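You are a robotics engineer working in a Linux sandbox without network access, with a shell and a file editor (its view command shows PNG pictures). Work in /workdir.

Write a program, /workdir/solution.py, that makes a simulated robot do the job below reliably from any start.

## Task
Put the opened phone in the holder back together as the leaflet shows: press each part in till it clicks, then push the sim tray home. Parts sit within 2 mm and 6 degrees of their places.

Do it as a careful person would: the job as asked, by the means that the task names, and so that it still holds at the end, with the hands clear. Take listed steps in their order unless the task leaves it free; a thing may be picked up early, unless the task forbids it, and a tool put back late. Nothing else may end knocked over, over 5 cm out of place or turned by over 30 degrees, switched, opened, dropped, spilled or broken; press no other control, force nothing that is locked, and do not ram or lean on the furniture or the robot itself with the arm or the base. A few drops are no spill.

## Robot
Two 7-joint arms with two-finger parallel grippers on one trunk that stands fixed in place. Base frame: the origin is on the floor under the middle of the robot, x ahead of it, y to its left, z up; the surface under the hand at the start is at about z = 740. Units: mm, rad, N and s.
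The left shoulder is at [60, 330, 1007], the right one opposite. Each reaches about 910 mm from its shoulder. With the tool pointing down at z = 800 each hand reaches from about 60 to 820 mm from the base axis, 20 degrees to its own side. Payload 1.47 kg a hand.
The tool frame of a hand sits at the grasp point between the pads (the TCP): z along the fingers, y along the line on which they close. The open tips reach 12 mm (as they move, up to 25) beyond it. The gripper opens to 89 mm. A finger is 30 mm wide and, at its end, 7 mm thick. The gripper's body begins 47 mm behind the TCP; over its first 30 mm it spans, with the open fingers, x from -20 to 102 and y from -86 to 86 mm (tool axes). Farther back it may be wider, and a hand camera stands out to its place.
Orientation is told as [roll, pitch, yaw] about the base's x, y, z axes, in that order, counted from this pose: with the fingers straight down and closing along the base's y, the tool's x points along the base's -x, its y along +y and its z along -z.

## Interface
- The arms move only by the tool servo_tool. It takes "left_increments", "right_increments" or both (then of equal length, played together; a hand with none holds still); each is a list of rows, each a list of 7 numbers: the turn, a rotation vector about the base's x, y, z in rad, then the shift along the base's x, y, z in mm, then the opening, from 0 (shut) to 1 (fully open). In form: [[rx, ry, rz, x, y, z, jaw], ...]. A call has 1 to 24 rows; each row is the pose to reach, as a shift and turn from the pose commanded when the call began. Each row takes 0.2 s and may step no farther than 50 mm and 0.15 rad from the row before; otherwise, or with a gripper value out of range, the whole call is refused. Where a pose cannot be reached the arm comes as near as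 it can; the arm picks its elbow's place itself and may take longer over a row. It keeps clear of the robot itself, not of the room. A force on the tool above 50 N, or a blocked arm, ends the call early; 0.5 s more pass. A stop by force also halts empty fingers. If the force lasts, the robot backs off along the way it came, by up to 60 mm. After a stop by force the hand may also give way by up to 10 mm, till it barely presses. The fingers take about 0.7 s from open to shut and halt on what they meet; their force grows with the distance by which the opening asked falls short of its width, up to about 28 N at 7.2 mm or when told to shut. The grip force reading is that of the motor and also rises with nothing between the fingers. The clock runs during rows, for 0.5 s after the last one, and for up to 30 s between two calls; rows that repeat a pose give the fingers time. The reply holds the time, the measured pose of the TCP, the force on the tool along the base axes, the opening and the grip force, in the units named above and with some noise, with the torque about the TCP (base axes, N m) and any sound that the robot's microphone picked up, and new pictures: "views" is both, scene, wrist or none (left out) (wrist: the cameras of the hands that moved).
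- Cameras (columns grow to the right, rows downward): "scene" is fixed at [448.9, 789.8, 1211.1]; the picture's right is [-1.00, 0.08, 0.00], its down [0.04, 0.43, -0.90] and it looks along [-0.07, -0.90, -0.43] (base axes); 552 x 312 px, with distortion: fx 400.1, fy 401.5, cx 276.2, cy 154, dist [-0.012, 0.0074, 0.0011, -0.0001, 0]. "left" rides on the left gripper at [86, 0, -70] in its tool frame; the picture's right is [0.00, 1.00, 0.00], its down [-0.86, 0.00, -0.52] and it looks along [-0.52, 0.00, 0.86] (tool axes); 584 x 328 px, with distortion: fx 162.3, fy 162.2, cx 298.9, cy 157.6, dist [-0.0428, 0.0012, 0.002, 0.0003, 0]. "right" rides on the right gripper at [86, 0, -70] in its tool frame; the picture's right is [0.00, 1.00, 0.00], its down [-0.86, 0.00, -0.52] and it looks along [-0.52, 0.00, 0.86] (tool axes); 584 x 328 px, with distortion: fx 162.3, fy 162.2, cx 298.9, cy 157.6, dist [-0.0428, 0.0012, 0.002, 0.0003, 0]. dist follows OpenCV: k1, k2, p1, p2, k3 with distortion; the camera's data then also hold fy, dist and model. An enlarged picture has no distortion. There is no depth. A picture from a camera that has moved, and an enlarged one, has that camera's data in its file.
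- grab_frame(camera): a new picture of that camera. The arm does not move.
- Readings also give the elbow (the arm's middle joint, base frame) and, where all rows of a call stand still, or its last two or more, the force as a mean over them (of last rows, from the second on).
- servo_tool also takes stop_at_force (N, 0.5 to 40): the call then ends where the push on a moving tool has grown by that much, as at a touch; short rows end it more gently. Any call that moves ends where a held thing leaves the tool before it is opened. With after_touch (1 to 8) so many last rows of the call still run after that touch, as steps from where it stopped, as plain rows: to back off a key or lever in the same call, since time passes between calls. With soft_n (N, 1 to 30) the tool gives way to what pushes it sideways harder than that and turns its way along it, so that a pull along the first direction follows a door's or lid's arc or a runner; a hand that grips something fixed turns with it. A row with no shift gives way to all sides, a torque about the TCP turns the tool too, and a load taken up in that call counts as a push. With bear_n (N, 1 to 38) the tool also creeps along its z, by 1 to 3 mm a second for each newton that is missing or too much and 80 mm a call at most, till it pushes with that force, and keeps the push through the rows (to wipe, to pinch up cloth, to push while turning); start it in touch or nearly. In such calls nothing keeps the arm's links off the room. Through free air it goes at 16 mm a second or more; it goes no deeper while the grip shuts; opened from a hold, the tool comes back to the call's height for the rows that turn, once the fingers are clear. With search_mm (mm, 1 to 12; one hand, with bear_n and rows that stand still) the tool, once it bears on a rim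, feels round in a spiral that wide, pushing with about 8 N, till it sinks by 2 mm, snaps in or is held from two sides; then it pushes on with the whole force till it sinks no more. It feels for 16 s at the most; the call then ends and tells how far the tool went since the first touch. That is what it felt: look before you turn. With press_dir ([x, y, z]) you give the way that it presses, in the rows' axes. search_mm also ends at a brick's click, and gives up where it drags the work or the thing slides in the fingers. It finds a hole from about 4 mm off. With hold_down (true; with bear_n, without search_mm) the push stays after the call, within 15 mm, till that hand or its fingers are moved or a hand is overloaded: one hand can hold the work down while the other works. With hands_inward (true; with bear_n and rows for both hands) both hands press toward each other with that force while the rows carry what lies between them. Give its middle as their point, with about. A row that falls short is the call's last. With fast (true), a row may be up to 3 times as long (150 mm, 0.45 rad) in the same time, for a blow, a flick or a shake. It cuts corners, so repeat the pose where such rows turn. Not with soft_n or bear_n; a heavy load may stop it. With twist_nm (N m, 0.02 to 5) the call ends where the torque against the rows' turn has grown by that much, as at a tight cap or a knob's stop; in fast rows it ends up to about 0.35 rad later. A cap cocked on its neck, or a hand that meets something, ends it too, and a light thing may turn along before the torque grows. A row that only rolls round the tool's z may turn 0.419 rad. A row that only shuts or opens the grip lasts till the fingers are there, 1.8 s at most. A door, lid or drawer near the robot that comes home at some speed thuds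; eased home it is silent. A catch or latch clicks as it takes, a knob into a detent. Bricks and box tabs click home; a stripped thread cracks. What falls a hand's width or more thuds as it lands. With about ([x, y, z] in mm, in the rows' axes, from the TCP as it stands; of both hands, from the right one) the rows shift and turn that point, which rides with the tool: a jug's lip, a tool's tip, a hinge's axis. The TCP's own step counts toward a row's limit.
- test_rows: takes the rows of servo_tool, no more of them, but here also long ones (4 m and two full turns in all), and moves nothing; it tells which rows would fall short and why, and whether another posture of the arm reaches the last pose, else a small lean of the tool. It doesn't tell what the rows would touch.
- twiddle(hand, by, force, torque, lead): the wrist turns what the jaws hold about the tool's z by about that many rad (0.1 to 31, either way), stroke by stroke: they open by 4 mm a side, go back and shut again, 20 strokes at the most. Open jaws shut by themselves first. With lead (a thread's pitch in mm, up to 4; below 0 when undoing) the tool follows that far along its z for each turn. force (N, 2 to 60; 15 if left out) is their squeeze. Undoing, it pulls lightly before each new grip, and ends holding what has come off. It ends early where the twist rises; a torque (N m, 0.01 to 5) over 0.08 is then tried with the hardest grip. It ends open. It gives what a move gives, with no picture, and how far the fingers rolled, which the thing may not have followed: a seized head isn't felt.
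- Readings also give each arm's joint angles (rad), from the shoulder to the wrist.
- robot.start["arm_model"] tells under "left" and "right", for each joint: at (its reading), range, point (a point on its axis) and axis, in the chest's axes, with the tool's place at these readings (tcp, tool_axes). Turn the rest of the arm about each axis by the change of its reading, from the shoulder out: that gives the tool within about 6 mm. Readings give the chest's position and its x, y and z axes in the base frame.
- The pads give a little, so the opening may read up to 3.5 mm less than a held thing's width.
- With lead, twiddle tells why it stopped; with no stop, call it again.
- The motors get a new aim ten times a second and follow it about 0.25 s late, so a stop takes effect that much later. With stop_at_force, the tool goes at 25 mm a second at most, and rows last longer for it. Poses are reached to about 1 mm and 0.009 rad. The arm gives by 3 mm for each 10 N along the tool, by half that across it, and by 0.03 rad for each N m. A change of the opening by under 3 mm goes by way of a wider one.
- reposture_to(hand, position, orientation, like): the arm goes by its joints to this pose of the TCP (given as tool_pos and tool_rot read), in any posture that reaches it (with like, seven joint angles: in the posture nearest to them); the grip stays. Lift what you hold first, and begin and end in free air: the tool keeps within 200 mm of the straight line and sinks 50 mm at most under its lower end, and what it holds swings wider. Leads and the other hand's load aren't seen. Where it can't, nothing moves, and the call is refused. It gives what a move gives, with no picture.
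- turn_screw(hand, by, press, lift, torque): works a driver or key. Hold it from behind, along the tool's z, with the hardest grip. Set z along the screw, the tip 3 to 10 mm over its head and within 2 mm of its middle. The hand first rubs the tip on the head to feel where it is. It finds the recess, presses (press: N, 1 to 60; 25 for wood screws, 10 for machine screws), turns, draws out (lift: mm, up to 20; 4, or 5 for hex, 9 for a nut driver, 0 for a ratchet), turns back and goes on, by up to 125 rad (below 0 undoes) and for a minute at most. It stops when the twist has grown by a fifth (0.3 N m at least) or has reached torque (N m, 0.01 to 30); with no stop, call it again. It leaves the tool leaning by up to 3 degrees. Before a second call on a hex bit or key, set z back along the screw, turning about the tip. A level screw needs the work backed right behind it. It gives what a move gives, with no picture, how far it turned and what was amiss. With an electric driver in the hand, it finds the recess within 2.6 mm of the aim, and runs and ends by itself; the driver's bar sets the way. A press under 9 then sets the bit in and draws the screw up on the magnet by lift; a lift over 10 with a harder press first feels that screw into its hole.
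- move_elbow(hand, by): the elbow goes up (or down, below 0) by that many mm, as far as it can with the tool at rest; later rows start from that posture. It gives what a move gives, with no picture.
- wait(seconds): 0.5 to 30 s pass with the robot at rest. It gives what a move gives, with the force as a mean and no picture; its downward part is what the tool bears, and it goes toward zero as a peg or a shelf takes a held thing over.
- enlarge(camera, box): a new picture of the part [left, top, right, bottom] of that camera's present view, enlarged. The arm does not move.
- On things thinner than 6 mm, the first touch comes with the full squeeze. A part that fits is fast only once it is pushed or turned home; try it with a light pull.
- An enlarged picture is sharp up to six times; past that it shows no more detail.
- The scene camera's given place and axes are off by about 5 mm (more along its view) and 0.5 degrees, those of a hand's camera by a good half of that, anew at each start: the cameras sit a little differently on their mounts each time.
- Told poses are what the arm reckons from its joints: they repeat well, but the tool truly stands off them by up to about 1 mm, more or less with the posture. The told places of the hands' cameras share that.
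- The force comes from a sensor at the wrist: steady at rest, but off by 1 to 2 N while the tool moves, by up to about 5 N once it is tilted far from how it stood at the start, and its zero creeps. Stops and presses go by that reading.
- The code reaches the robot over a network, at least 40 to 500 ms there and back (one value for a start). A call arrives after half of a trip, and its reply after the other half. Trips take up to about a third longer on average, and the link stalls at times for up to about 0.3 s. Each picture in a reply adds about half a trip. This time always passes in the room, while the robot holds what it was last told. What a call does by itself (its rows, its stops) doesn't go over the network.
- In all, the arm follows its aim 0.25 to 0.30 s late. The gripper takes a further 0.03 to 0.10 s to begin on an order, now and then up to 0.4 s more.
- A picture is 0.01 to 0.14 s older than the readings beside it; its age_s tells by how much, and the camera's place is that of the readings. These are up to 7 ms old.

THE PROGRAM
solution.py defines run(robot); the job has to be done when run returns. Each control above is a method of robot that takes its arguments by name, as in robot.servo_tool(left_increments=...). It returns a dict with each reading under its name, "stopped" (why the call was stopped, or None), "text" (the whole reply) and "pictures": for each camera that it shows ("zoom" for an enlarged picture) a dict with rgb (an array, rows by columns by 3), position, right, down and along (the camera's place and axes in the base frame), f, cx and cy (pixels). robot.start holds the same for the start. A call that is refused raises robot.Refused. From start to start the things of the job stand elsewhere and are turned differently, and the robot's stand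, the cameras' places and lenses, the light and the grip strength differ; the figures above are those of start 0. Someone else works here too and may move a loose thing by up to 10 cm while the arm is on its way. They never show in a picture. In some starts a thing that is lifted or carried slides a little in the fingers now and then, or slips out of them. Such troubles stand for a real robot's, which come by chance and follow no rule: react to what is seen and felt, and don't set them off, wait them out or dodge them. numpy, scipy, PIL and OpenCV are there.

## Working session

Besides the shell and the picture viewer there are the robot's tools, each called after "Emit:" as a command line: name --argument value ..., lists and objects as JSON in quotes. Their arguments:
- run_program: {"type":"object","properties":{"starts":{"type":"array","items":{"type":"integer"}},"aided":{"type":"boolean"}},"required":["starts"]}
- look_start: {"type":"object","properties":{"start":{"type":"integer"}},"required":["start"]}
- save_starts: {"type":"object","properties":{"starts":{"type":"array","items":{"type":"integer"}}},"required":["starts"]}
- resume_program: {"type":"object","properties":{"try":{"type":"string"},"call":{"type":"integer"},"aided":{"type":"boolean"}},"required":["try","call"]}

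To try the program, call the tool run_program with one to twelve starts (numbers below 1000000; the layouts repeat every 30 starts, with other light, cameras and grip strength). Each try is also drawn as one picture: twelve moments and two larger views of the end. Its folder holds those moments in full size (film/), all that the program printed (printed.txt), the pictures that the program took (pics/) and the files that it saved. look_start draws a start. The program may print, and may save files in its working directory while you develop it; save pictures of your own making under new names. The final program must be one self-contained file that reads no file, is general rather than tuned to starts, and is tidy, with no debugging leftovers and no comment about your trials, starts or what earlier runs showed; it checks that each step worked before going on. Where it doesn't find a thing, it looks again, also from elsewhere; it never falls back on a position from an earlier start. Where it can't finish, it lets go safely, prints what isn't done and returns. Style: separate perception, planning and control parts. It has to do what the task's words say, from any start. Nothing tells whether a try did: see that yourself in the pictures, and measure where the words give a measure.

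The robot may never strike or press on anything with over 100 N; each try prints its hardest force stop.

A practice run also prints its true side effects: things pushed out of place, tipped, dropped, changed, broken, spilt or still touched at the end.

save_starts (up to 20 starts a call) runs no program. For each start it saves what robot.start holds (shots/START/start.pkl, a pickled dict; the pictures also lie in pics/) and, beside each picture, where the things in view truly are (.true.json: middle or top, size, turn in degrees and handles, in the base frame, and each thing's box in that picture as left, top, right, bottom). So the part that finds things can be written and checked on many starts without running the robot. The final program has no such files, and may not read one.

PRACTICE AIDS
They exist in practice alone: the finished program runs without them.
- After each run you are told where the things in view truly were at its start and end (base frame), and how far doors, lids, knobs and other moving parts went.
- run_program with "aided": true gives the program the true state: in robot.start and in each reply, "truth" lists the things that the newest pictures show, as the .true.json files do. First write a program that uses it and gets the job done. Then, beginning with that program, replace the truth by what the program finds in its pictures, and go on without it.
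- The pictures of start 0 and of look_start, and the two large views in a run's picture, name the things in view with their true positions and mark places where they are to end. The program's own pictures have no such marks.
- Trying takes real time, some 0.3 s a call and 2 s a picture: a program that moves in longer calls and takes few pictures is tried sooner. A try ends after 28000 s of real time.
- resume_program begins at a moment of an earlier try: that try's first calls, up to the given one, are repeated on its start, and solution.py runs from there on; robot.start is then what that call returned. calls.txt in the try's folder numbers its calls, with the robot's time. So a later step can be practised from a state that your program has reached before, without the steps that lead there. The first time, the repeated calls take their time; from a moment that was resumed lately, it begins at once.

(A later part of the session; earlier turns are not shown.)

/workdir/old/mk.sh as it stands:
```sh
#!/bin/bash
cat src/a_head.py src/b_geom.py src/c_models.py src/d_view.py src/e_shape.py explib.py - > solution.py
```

View /workdir/pics/a.png

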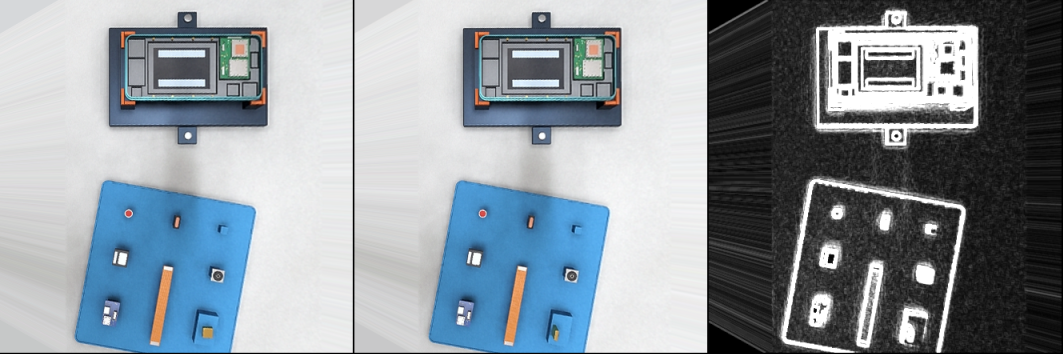

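```bash
cd /workdir; ls; wc -l src/*; cat mk.sh; cat tail_t.py
```

```text
core_dev.py
devlib.py
dg.sh
ed.py
ex.py
explib.py
lz.py
mk.sh
mont.py
old
part.sh
pics
runs
sh.py
shots
solution.py
src
st.py
start0
t1.py
t2.py
t3.py
t4.py
t5.py
t6.py
t7.py
t8.py
tail_drop.py
tail_flat.py
tail_full.py
tail_t.py
tail_x.py
   15 src/a_head.py
   66 src/b_geom.py
   93 src/c_models.py
   64 src/d_view.py
  187 src/e_shape.py
  136 src/f_locate.py
  321 src/g_plan.py
  174 src/h_arm.py
  243 src/i_job.py
  359 src/j_fit.py
   30 src/k_run.py
 1688 total
#!/bin/bash
cat src/[a-y]_*.py devlib.py - > solution.py
ONLY=None; DROPS={}; FLIP=[]; STOP=None
_Fitter=Fitter
class Fitter(_Fitter):
    def fit(s,part):
        if ONLY and part.name not in ONLY: return
        print('=====',part.name,'%.0f/%.0fs'%(s.arm.reply['clock'],_time.time()-_T0)); s.flip=part.name in FLIP
        try: super().fit(part); RES.append(part.name+':True')
        except Trouble as t:
            print('TROUBLE',t); RES.append(part.name+':False'); note('* TRUTH',truth_of(s,part))
            if not ONLY: raise
    def hunt(s,point):
        try: p=super().hunt(point)
        except Trouble:
            s.overlook(); note('* TRUTH',truth_of(s,s.part),point); raise
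        t=truth_of(s,s.part); c=p.place(box_points(s.shape).mean(0))
        note('* found',s.phone.read(c)+[0,0,PHONE_FLOOR],'tilt %.0f'%np.degrees(p.tilt),*(('err',np.round(c-t[0]['centre']),'true tilt',t[0]['tilt']) if t else ()),'%.0fs'%(_time.time()-_T0))
        return p
    def drop(s,f):
        a=s.arm; f,side=f if isinstance(f,tuple) else (f,0); r=s.mat*s.part.rest; e=s.seat
        now=a.aim*s.held; d=e.origin-r.origin; d[2]=0; d/=np.linalg.norm(d)
        P=at(*(r.origin+f*(e.origin-r.origin)+[side,0,0]),now.yaw+min(f,1)*wrap(e.yaw-now.yaw)*s.first)*now.levelled().inverse()*now
        s.first=0
        g=P*s.held.inverse()
        if not s.reach.allows(g): g=a.aim.shifted(P.origin-now.origin)
        g=g.raised(s.table+43-min(g.place(hand_points(0))[:,2].min(),(g*s.held).place(box_points(s.shape))[:,2].min()))
        s.go(g.shifted(-25*d)); w=a.gap+5; note('* DROP',f,side)
        try: a.play([g.shifted(k*d) for k in (-20,0,20,30,30)],[a.opening,w,w,w,w])
        except Trouble: pass
        a.opening=w
        raise Trouble('dropped on purpose')
    def lift(s,grip,held):
        super().lift(grip,held); s.first=not grip.slack
        if DROPS.get(s.part.name): s.drop(DROPS[s.part.name].pop(0))
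    def advance(s,pose,failures):
        if s.flip:
            s.flip=False; s.arm.move(s.arm.aim)
            fake=pose*at(z=s.shape.body.top)*OVER
            for _ in range(2):
                grip,_=([(g,None) for g in sorted(pinches_of(s.reach,s.relief(),s.part,fake),key=lambda g:laying(s.part,g.hand)[1])]+[(0,0)])[0]
                if not grip: raise TimeUp
                s.pick(fake,grip); s.lay_down(); fake=s.whereabouts
                if fake.tilt<1: break
            note('* FLIPPED'); s.whereabouts=fake.levelled(); return False
        return super().advance(pose,failures)
    def measure_phone(s):
        if not ONLY or any(p.side==s.arm.side and p.name in ONLY for p in PARTS): super().measure_phone()
_run=run
def run(robot):
    try: _run(robot)
    except TimeUp: RES.append('TIME UP')
    summary(); _print('real %.0f s'%(_time.time()-_T0))
```

```bash
cd /workdir; cat src/a_head.py src/b_geom.py src/c_models.py src/d_view.py src/e_shape.py
```

```text
"""Refit the opened phone: find each part, set it in its place, press it till it clicks, push the sim tray home.

Units are mm, rad and N. The phone, the mats and the parts each have a frame of their own: u points to the phone's top
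end, v to its left and z up, from the phone's floor or from the thing's underside. A hand's frame sits at its TCP, with
z up when the fingers point down, y along their closing line, and the camera on the -x side.
"""
import copy
from collections import namedtuple
from contextlib import suppress
from itertools import islice, product

import cv2
import numpy as np
from scipy.optimize import least_squares
from scipy.spatial.transform import Rotation


# ---------------------------------------------------------------------------------------------------------------------
# Geometry
# ---------------------------------------------------------------------------------------------------------------------

QUARTER = np.pi / 2


def wrap(angle, period=2 * np.pi):
    return (angle + period / 2) % period - period / 2


def turn(yaw):
    c, s = np.cos(yaw), np.sin(yaw)
    return np.array([[c, -s, 0], [s, c, 0], [0, 0, 1]])


class Frame:
    """A rigid pose. `a * b` is the pose b, given in the frame a."""

    def __init__(self, origin, axes):
        self.origin, self.axes = np.array(origin, float), np.array(axes, float)

    def __mul__(self, inner):
        return Frame(self.place(inner.origin), self.axes @ inner.axes)

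    def inverse(self):
        return Frame(-self.origin @ self.axes, self.axes.T)

    def place(self, points):
        """Points of this frame in the outer frame."""
        return np.asarray(points, float) @ self.axes.T + self.origin

    def read(self, points):
        """Points of the outer frame in this frame."""
        return (np.asarray(points, float) - self.origin) @ self.axes

    def shifted(self, shift):
        return Frame(self.origin + shift, self.axes)

    def raised(self, height):
        return self.shifted([0, 0, height])

    def nudged(self, step):
        """Shifted by step[:3] and turned by the rotation vector step[3:], both in its own axes."""
        return self * Frame(step[:3], cv2.Rodrigues(np.array(step[3:], float))[0])

    def step_to(self, other):
        """The step by which `nudged` leads to the other pose."""
        return np.append(self.read(other.origin), Rotation.from_matrix(self.axes.T @ other.axes).as_rotvec())

    def levelled(self):
        return at(*self.origin, self.yaw)

    @property
    def yaw(self):
        return np.arctan2(self.axes[1, 0] - self.axes[0, 1], self.axes[0, 0] + self.axes[1, 1])

    @property
    def tilt(self):
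        return np.arccos(np.clip(self.axes[2, 2], -1, 1))


def at(x=0.0, y=0.0, z=0.0, yaw=0.0, pitch=0.0, roll=0.0):
    return Frame([x, y, z], Rotation.from_euler("xyz", [roll, pitch, yaw]).as_matrix())


# ---------------------------------------------------------------------------------------------------------------------
# The phone, the mats and the parts
# ---------------------------------------------------------------------------------------------------------------------

Slab = namedtuple("Slab", "u v length width corner bottom top colour")

SILVER, BLACK, WHITE, COPPER = (185, 176, 170), (50, 50, 53), (240, 235, 238), (200, 128, 98)
TEAL, SLATE, BLUE, GREY = (75, 160, 162), (70, 70, 72), (70, 140, 205), (150, 148, 152)
NAVY = (60, 68, 90)

LOOKS = {
    "main board": [
        (0, 0, 33, 46, 1, 0, 1, (50, 112, 75)), (3.6, 11.5, 21.5, 19.1, 0, 1.1, 2.05, SILVER),
        (5.3, -11, 18.6, 20, 0, 1.1, 2.05, SILVER), (5, -9.5, 10.1, 11.1, 0, 2.15, 2.15, COPPER),
        (-13.4, 14.4, 2.55, 9.3, 0, 1.35, 1.35, SILVER), (-13.4, -12.05, 2.2, 7.35, 0, 1.35, 1.35, SILVER)],
    "large camera": [
        (0, 0, 14.9, 14.9, 0.3, 0, 3.9, SILVER), (0, 0, 12, 12, 6, 4.2, 4.9, BLACK),
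        (0, 0, 4.2, 4.2, 2.1, 5.15, 5.15, SILVER), (0, 0, 3, 3, 1.5, 5.15, 5.15, BLACK)],
    "small camera": [
        (0, 0, 11.9, 11.9, 0.3, 0, 3.6, (195, 150, 75)), (0, 0, 9.6, 9.6, 4.8, 3.85, 4.5, BLACK),
        (0, 0, 3.4, 3.4, 1.7, 4.75, 4.75, SILVER), (0, 0, 2.4, 2.4, 1.2, 4.75, 4.75, BLACK)],
    "earpiece": [(0, 0, 7, 16, 0.3, 0, 3.15, BLACK), (0, 0, 3.8, 12.2, 1.9, 3.5, 3.5, COPPER)],
    "vibration motor": [(0, 0, 10, 10, 5, 0, 3, (165, 165, 172)), (0, 0, 8.1, 8.1, 4.05, 3.6, 3.6, (210, 62, 60))],
    "charging board": [
        (0, 0, 18, 30, 1, 0, 1.1, (55, 80, 150)), (-3, 8, 8.1, 10.1, 0, 1.3, 3.1, SILVER),
        (-5.3, -4.55, 7.3, 8.7, 0.8, 1.7, 3.75, SILVER), (5.5, 0, 3.7, 9.9, 0, 1.2, 3.3, BLACK),
        (5.5, 0, 2.55, 8.4, 0, 3.4, 3.4, SILVER)],
    "loudspeaker": [
        (0, 0, 18, 20, 0.8, 0, 3.95, (62, 63, 68)), (2.4, 0, 9.2, 14.1, 1.5, 4.5, 4.5, SILVER),
        (-6.5, 0, 3.15, 14.15, 0, 4.5, 4.5, WHITE)],
    "battery": [
        (0, 0, 77.6, 57.8, 0.5, 0, 3.5, (185, 180, 180)), (36.4, 0, 4.8, 57.6, 0, 4.2, 4.2, (215, 168, 45)),
        (36, -22.1, 6, 6, 0, 4.3, 4.3, BLACK)],
    "ribbon": [
        (0, 0, 98.1, 12.1, 0, 0.1, 0.3, (195, 120, 60)), (46.7, 0, 4, 10.1, 0, 0.35, 0.35, SILVER),
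        (-46.7, 0, 4, 10.1, 0, 0.35, 0.35, SILVER)],
    "shield": [
        (4, 0, 24, 44, 2, 0.6, 0.9, (66, 66, 70)), (-10.5, 13, 11, 18, 1, 0.6, 0.9, (66, 66, 70)),
        *[(u, v, 2.9, 2.9, 1.45, 1, 1, SILVER) for u in (13, -5) for v in (19.05, -19.6)]],
    "cover": [(0, 0, 158, 75, 9, 0, 3, (55, 160, 165)), (56.7, 25.5, 37.3, 18, 7, 4, 4.8, BLACK)],
    "sim tray": [
        (0, 0, 15, 27.4, 1, 0, 1.35, (85, 158, 158)), (0, 5, 8.9, 12.3, 0.5, 1.35, 1.35, WHITE),
        (0, 5, 7.1, 9, 1.2, 1.35, 1.35, (202, 157, 78))],
    "battery bed": [
        (-13, 0, 66, 48, 0, 0, 0, SLATE), *[(-13, v, 54.1, 8.1, 0, 0.05, 0.05, (190, 205, 230)) for v in (17, -17)]],
    "left mat": [(0, 0, 200, 210, 8, 0, 4, BLUE)],
    "right mat": [(0, 0, 240, 230, 8, 0, 4, BLUE)],
}
LOOKS["phone"] = [(0, 0, 158, 75, 9, 0, 4.5, TEAL), (0, 0, 152, 70, 6, 4.5, 0, GREY), *LOOKS["battery bed"],
                  (47.5, -10.1, 35, 48, 0, 0, 2, SLATE), (47.5, -22, 16.3, 24, 0, 2.05, 2.05, SILVER)]

TABLE = 740.0       # about where the table's top is; the heights that matter are felt
PHONE_FLOOR = 30.2  # above the table
PHONE_BACK = -2.2   # the phone's underside, the walls of its pockets and its rim, above its floor
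WALL = 1.8
RIM = 5.1
COVER_TOP = 6.8

# What the hands have to keep clear of, in the frame of the phone or of a mat.
HOLDER = [Slab(u, 0, length, width, corner, 0, top, None) for u, length, width, corner, top in (
    (0, 24, 164, 0, -22), (0, 198, 122, 0, -20), (-75, 18, 86, 0, 4), (75, 18, 86, 0, 4), (0, 158, 75, 9, RIM),
    (0, 152, 70, 6, WALL), (-12.5, 77, 57, 0, 0))]
PEDESTAL = 0.8   # its size, as a share of its part's
LEAFLET = 190.0  # how far beyond the phone's middle the wrist may go

# side:     the hand that works the part, and so the mat that it lies on
# rest:     its pedestal, in the mat's frame
# seat:     its place, in the phone's frame
# symmetry: how many turns of it look alike
# grips:    the hand's yaw in its frame, the best first
# hold:     where the middle of the fingers' lower edge is when they grip it
# crown:    the point of its top that is felt and pressed
Part = namedtuple("Part", "name side rest seat symmetry grips hold crown")

PARTS = [  # in the leaflet's order
    Part("main board", "left", at(60, 55, 14.2), at(47.5, -10.1, 2.05), 1, (1, 0), (0, 0, -3), (1, 0, 2.1)),
    Part("large camera", "left", at(60, -15, 14.2), at(66, 25.5), 4, (0, 1), (0, 0, -1.2), (0, 0, 5.1)),
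    Part("small camera", "left", at(60, -70, 14.2), at(46.5, 25.5), 4, (0, 1), (0, 0, -1.5), (0, 0, 4.75)),
    Part("earpiece", "left", at(0, -70, 14.2), at(71.5, -9), 2, (1, 0), (0, 0, -1.8), (-1.2, 0, 3.45)),
    Part("vibration motor", "left", at(-60, -70, 14.2), at(-65.5, 28), 0, (1, 0), (0, 0, -1.2), (0, -1.5, 3.6)),
    Part("charging board", "left", at(-60, 55, 14.2), at(-65.5, 4.5), 1, (1, 0), (0, 0, -3.5), (0, 0, 3.3)),
    Part("loudspeaker", "left", at(-60, -15, 14.2), at(-65.5, -23.2), 1, (1, 0), (0, 0, -1), (0, 0, 4.5)),
    Part("battery", "right", at(58, 68, 14.2), at(-12.5, 0), 1, (0,), (0, 0, -0.8), (0, 0, 4.2)),
    Part("ribbon", "left", at(0, 35, 14.1, QUARTER), at(-13.4, 4.3, 4.2), 2, (0,), (0, 0, -0.6), (0, 0, 0.3)),
    Part("shield", "right", at(-30, 68, 14.2), at(47.5, -10.1, 4.2), 1, (0,), (4, 0, -3.5), (3, 0, 1)),
    Part("cover", "right", at(0, -52, 17.2), at(0, 0, 3.1), 1, (0,), (0, 0, -1), (0, 0, 3.7)),
    Part("sim tray", "right", at(-88, 72, 14.2), at(47.55, -23.8, 0.05), 1, (-1,), (0, -18, -6), (0, 0, 1.35)),
]
RIBBON, SHIELD, COVER, TRAY = PARTS[-4:]
SIDE = 37.5                         # half the phone's width
MOUTH = TRAY.seat * at(0, -27.4)    # the tray with its nose at the slot


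# ---------------------------------------------------------------------------------------------------------------------
# Perception: pictures, shapes and how to match them
# ---------------------------------------------------------------------------------------------------------------------

class View:
    """A picture and its camera, whose x is the picture's right, y its down and z the way it looks.

    `mount` is the step from the told camera to the true one, `white` the colour that a grey thing has in the picture.
    """

    def __init__(self, picture, mount=np.zeros(6), white=np.ones(3)):
        left, _, right = np.linalg.svd(np.stack([picture[k] for k in ("right", "down", "along")], 1))
        self.told = Frame(picture["position"], left @ right)
        self.camera = self.told.nudged(mount)
        self.focal = np.array([picture["f"], picture.get("fy", picture["f"])], float)
        self.centre = np.array([picture["cx"], picture["cy"]], float)
        self.dist = picture.get("dist")
        self.image = (picture["rgb"] / white).astype(np.float32)
        self.smooth = cv2.GaussianBlur(self.image, (0, 0), 0.8)
        self.size = np.array(self.image.shape[1::-1])

    def project(self, points, camera=None):
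        local = (camera or self.camera).read(points)
        depth = np.maximum(local[..., 2], 1e-3)
        x, y = local[..., 0] / depth, local[..., 1] / depth
        if self.dist is not None:
            k1, k2, p1, p2, k3 = self.dist
            r2 = np.minimum(x * x + y * y, 6.0)
            radial = 1 + r2 * (k1 + r2 * (k2 + r2 * k3))
            x, y = (x * radial + 2 * p1 * x * y + p2 * (r2 + 2 * x * x),
                    y * radial + 2 * p2 * x * y + p1 * (r2 + 2 * y * y))
        return np.stack([x, y], -1) * self.focal + self.centre

    def inside(self, pixels, margin=0):
        return np.all((pixels >= margin) & (pixels <= self.size - 1 - margin), axis=-1)

    def sample(self, pixels, image=None):
        """The colours at a two-dimensional array of pixels."""
        pixels = np.clip(pixels, -10, self.size + 10).astype(np.float32)
        return cv2.remap(self.smooth if image is None else image, pixels[..., 0], pixels[..., 1], cv2.INTER_CUBIC,
                         borderMode=cv2.BORDER_REPLICATE)

    def scale(self, point):
        """Pixels per mm at that point."""
        return self.focal[0] / max(self.camera.read(point)[2], 1.0)

    def plan(self, plane, count, cell):
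        """The picture laid flat on a frame's xy plane, `count` cells to each side, and which of the cells it shows."""
        x, y = np.meshgrid(*[np.arange(-count, count + 1) * cell] * 2)
        pixels = self.project(plane.place(np.stack([x, y, 0 * x], -1)))
        image = cv2.GaussianBlur(self.image, (0, 0), max(0.35 * cell * self.scale(plane.origin), 0.3))
        return self.sample(pixels, image), self.inside(pixels)

    def covers(self, frame, half, points):
        """Which points are seen through a rectangle of that half size in a frame's xy plane."""
        lens, ends = frame.read(self.camera.origin), frame.read(points)
        return np.all(abs(lens[:2] + (ends - lens)[..., :2] * lens[2] / (lens[2] - ends[..., 2:])) < half, axis=-1)

    def slide(self, pose, z):
        """The pose moved along the line of sight to the height z."""
        ray = pose.origin - self.camera.origin
        return pose.shifted(ray * (z - pose.origin[2]) / ray[2])


def tint(colours):
    """Colours without their brightness; dark ones count as nearly grey."""
    colours = np.asarray(colours, float)
    return (colours + 12) / (colours.sum(-1, keepdims=True) + 36)


def slab_at(slabs, points):
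    """The uppermost slab at each point, or -1."""
    found = np.full(points.shape[:-1], -1)
    for i, s in enumerate(slabs):
        over = np.maximum(abs(points - [s.u, s.v]) - (np.array([s.length, s.width]) / 2 - s.corner), 0)
        found[np.hypot(over[..., 0], over[..., 1]) <= s.corner] = i
    return found


class Shape:
    """What a thing looks like: slabs with rounded corners, listed from the lowest up, and points along their edges."""

    def __init__(self, slabs):
        self.slabs = [Slab(*s) for s in slabs]
        self.body = self.slabs[0]
        colours = np.array([s.colour for s in self.slabs], float)
        tables = []
        for i, slab in enumerate(self.slabs):
            points, normals = self.rim(slab, np.clip((slab.length + slab.width) / 30, 0.5, 2.5))
            inner, outer = (slab_at(self.slabs, points + side * normals) for side in (-0.2, 0.2))
            contrast = (colours[outer] - colours[i]) * (outer >= 0)[:, None]
            keep = (inner == i) & (outer < i) & ((outer < 0) | contrast.any(1))
            heights = np.tile([slab.bottom, slab.top], (len(points), 1))
            tables.append(np.column_stack([points, normals, heights, contrast])[keep])
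        self.points, self.normals, self.heights, contrast = np.split(np.vstack(tables), [2, 4, 6], axis=1)
        self.contrast = contrast / np.maximum(np.linalg.norm(contrast, axis=1, keepdims=True), 1)
        self.radius, self.half = np.hypot(*self.points.T).max(), abs(self.points).max(0)
        spots = np.mgrid[-1:1:31j, -1:1:31j].reshape(2, -1).T * (self.half - 0.5)
        owner = slab_at(self.slabs, spots)
        self.spots = np.column_stack([spots, [self.slabs[i].top for i in owner]])[owner >= 0]
        self.tints = tint(colours[owner[owner >= 0]])

    @staticmethod
    def rim(slab, spacing):
        """Points along a slab's outline and the outward normals there; sharp corners are left out."""
        half = np.array([slab.length, slab.width]) / 2 - slab.corner
        points, normals = [], []
        for quarter in range(4):
            normal = np.round(turn(quarter * QUARTER)[:2, 0])
            along = np.array([-normal[1], normal[0]])
            reach = abs(along) @ half
            count = int(round(2 * reach / spacing))
            for t in (np.arange(count) + 0.5) / max(count, 1) * 2 - 1:
                points.append(normal * (half + slab.corner) + along * t * max(reach - 0.2, 0))
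                normals.append(normal)
            count = int(round(slab.corner * QUARTER / spacing)) if slab.corner > 0.9 else 0
            for angle in (quarter + (np.arange(count) + 0.5) / max(count, 1)) * QUARTER:
                normals.append(turn(angle)[:2, 0])
                points.append((normal + along) * half + slab.corner * normals[-1])
        return np.array(points) + [slab.u, slab.v], np.array(normals)

    @property
    def outline(self):
        return np.column_stack([self.points, self.heights[:, 1]])

    def only(self, test):
        """The shape cut down to the points that pass a test."""
        shape, keep = copy.copy(self), test(self.outline)
        shape.spots, shape.tints = self.spots[test(self.spots)], self.tints[test(self.spots)]
        shape.points, shape.normals = self.points[keep], self.normals[keep]
        shape.heights, shape.contrast = self.heights[keep], self.contrast[keep]
        return shape

    def underside(self):
        """The shape seen from below, in its frame turned over about u. That face is plain, so its whole rim counts."""
        shape = Shape([s._replace(v=-s.v, bottom=-s.top, top=-s.bottom) for s in self.slabs if s.bottom == self.body.bottom])
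        shape.points, shape.normals, shape.contrast = (np.tile(a, (2, 1)) for a in (shape.points, shape.normals, shape.contrast))
        shape.heights = np.vstack([shape.heights, shape.heights[:, [1, 1]]])
        return shape

    def edges(self, eye):
        """The edge points as seen from a point of the shape's frame: a slab's foot toward the eye, else its top."""
        facing = ((eye[:2] - self.points) * self.normals).sum(1) > 0
        return np.column_stack([self.points, np.where(facing, *self.heights.T)])

    def likeness(self, view, pose):
        """The share of the shape's top that has its colours in the picture."""
        pixels = view.project(pose.place(self.spots))
        alike = np.linalg.norm(tint(view.sample(pixels[None])[0]) - self.tints, axis=1) < 0.1
        shown = view.inside(pixels)
        return alike[shown].sum() / max(shown.sum(), 1)


class Trace:
    """The edges of a picture that lie within `reach` pixels of where a shape at a pose has its own."""

    def __init__(self, view, shape, pose, reach):
        points = shape.edges(pose.read(view.camera.origin))
        normals = np.column_stack([shape.normals, np.zeros(len(points))])
        pixels = view.project(pose.place(points))
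        along = view.project(pose.place(points + 0.1 * np.cross([0, 0, 1], normals))) - pixels
        along /= np.maximum(np.linalg.norm(along, axis=1, keepdims=True), 1e-9)
        across = np.stack([-along[:, 1], along[:, 0]], 1)
        across *= np.sign(((view.project(pose.place(points + 0.1 * normals)) - pixels) * across).sum(1, keepdims=True))
        steps = np.arange(-reach - 1, reach + 1.01, 0.5)
        lines = pixels[:, None] + steps[:, None] * across[:, None]
        profile = np.mean([view.sample(lines + side * along[:, None]) for side in (-1.2, 0, 1.2)], axis=0)
        change, steps = profile[:, 2:] - profile[:, :-2], steps[1:-1]
        strength = np.where(shape.contrast.any(1)[:, None], (change * shape.contrast[:, None]).sum(2),
                            np.linalg.norm(change, axis=2))
        middle = strength[:, 1:-1]
        peak = (middle >= strength[:, :-2]) & (middle > strength[:, 2:]) & (middle > 3)
        merit = np.sqrt(abs(middle)) * peak * np.exp(-0.5 * (steps[1:-1] / reach) ** 2)
        rows, edge = np.arange(len(pixels)), merit.argmax(1) + 1
        before, top, after = (strength[rows, edge + k] for k in (-1, 0, 1))
        offset = steps[edge] + np.clip((before - after) / np.minimum(before - 2 * top + after, -1e-6), -2, 2) / 4
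        shown = view.inside(pixels, 3)
        found = shown & peak.any(1)
        self.view, self.points, self.across = view, points[found], across[found]
        self.pixels = (pixels + offset[:, None] * across)[found]
        self.expected = max(shown.sum(), len(points) / 3)

    def errors(self, pose, camera=None):
        return ((self.view.project(pose.place(self.points), camera) - self.pixels) * self.across).sum(1)


Match = namedtuple("Match", "pose score colour")


def fit(views, shape, start, prior, freedom, reaches=(8, 5, 3, 3)):
    """Lay the shape's edges on those of the pictures, from the pose `start`.

    The pose is held to `prior` by the six spreads in `freedom`. The match tells the shares of edges and of colours
    that agree, in the picture where they are least.
    """
    def errors(step):
        pose = prior.nudged(step)
        return np.concatenate([trace.errors(pose) for trace in traces])

    step, freedom = prior.step_to(start), np.array(freedom, float)
    for reach in reaches:
        traces = [Trace(view, shape, prior.nudged(step), reach) for view in views]
        for _ in range(3):
            now = errors(step)
            slopes = np.stack([errors(step + d) - now for d in np.eye(6) * 1e-4], 1) * 1e4
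            weights = 150 / traces[0].expected / (1 + (now / (reach / 5)) ** 2)
            step -= np.linalg.solve(slopes.T * weights @ slopes + np.diag(freedom ** -2),
                                    slopes.T * weights @ now + step / freedom ** 2)
    pose = prior.nudged(step)
    return Match(pose, min((abs(trace.errors(pose)) < 1).sum() / trace.expected for trace in traces),
                 min(shape.likeness(view, pose) for view in views))


def best(matches):
    return max(matches, key=lambda match: match.score + match.colour / 2)


def convincing(match):
    """Whether the edges and the colours agree; a steep face mirrors the ground, so its colours count for less."""
    return match.score > 0.6 and match.colour > (0.45 if abs(match.pose.axes[2, 2]) > 0.6 else 0.2)


def search(view, shape, guess, radius, swing, count):
    """The likeliest poses of the shape within `radius` and `swing` of the guess, by how the edges run."""
    cell = max(shape.radius / 32, radius / 300, 0.3, 0.7 / view.scale(guess.origin))
    half, span = int(shape.radius / cell + 5 / cell) + 2, int(radius / cell) + 1
    level = shape.heights.mean()
    image, shown = view.plan(guess * at(z=level), span + half, cell)
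    image = np.sqrt(np.maximum(image, 0))
    dx, dy = (cv2.Sobel(image, cv2.CV_32F, *order) / 8 for order in ((1, 0), (0, 1)))
    xx, xy, yy = (dx * dx).sum(2), (dx * dy).sum(2), (dy * dy).sum(2)
    grain = np.stack([xx - yy, 2 * xy], -1) * (shown / (xx + yy + 0.1))[..., None].astype(np.float32)
    yaws = np.linspace(-swing, swing, 2 * int(np.ceil(swing * shape.radius / cell / 2.2)) + 1)
    scores = []
    for yaw in yaws:
        eye = (guess * at(yaw=yaw)).read(view.camera.origin)
        points = shape.edges(eye)
        points += (points - eye) * ((level - points[:, 2]) / (points[:, 2] - eye[2]))[:, None]
        column, row = np.clip(np.round((points @ turn(yaw).T)[:, :2] / cell).astype(int), -half, half).T + half
        angle = 2 * (np.arctan2(shape.normals[:, 1], shape.normals[:, 0]) + yaw)
        pattern = np.zeros((2 * half + 1, 2 * half + 1, 2), np.float32)
        np.add.at(pattern, (row, column), np.stack([np.cos(angle), np.sin(angle)], 1))
        scores.append(cv2.matchTemplate(grain, cv2.GaussianBlur(pattern, (0, 0), 0.7), cv2.TM_CCORR))
    scores, poses = np.array(scores), []
    for _ in range(count):
        index, row, column = np.unravel_index(scores.argmax(), scores.shape)
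        poses.append(guess * at((column - span) * cell, (row - span) * cell, 0, yaws[index]))
        scores[abs(wrap(yaws - yaws[index])) < 0.5, max(row - 4, 0):row + 5, max(column - 4, 0):column + 5] = -np.inf
    return poses
```

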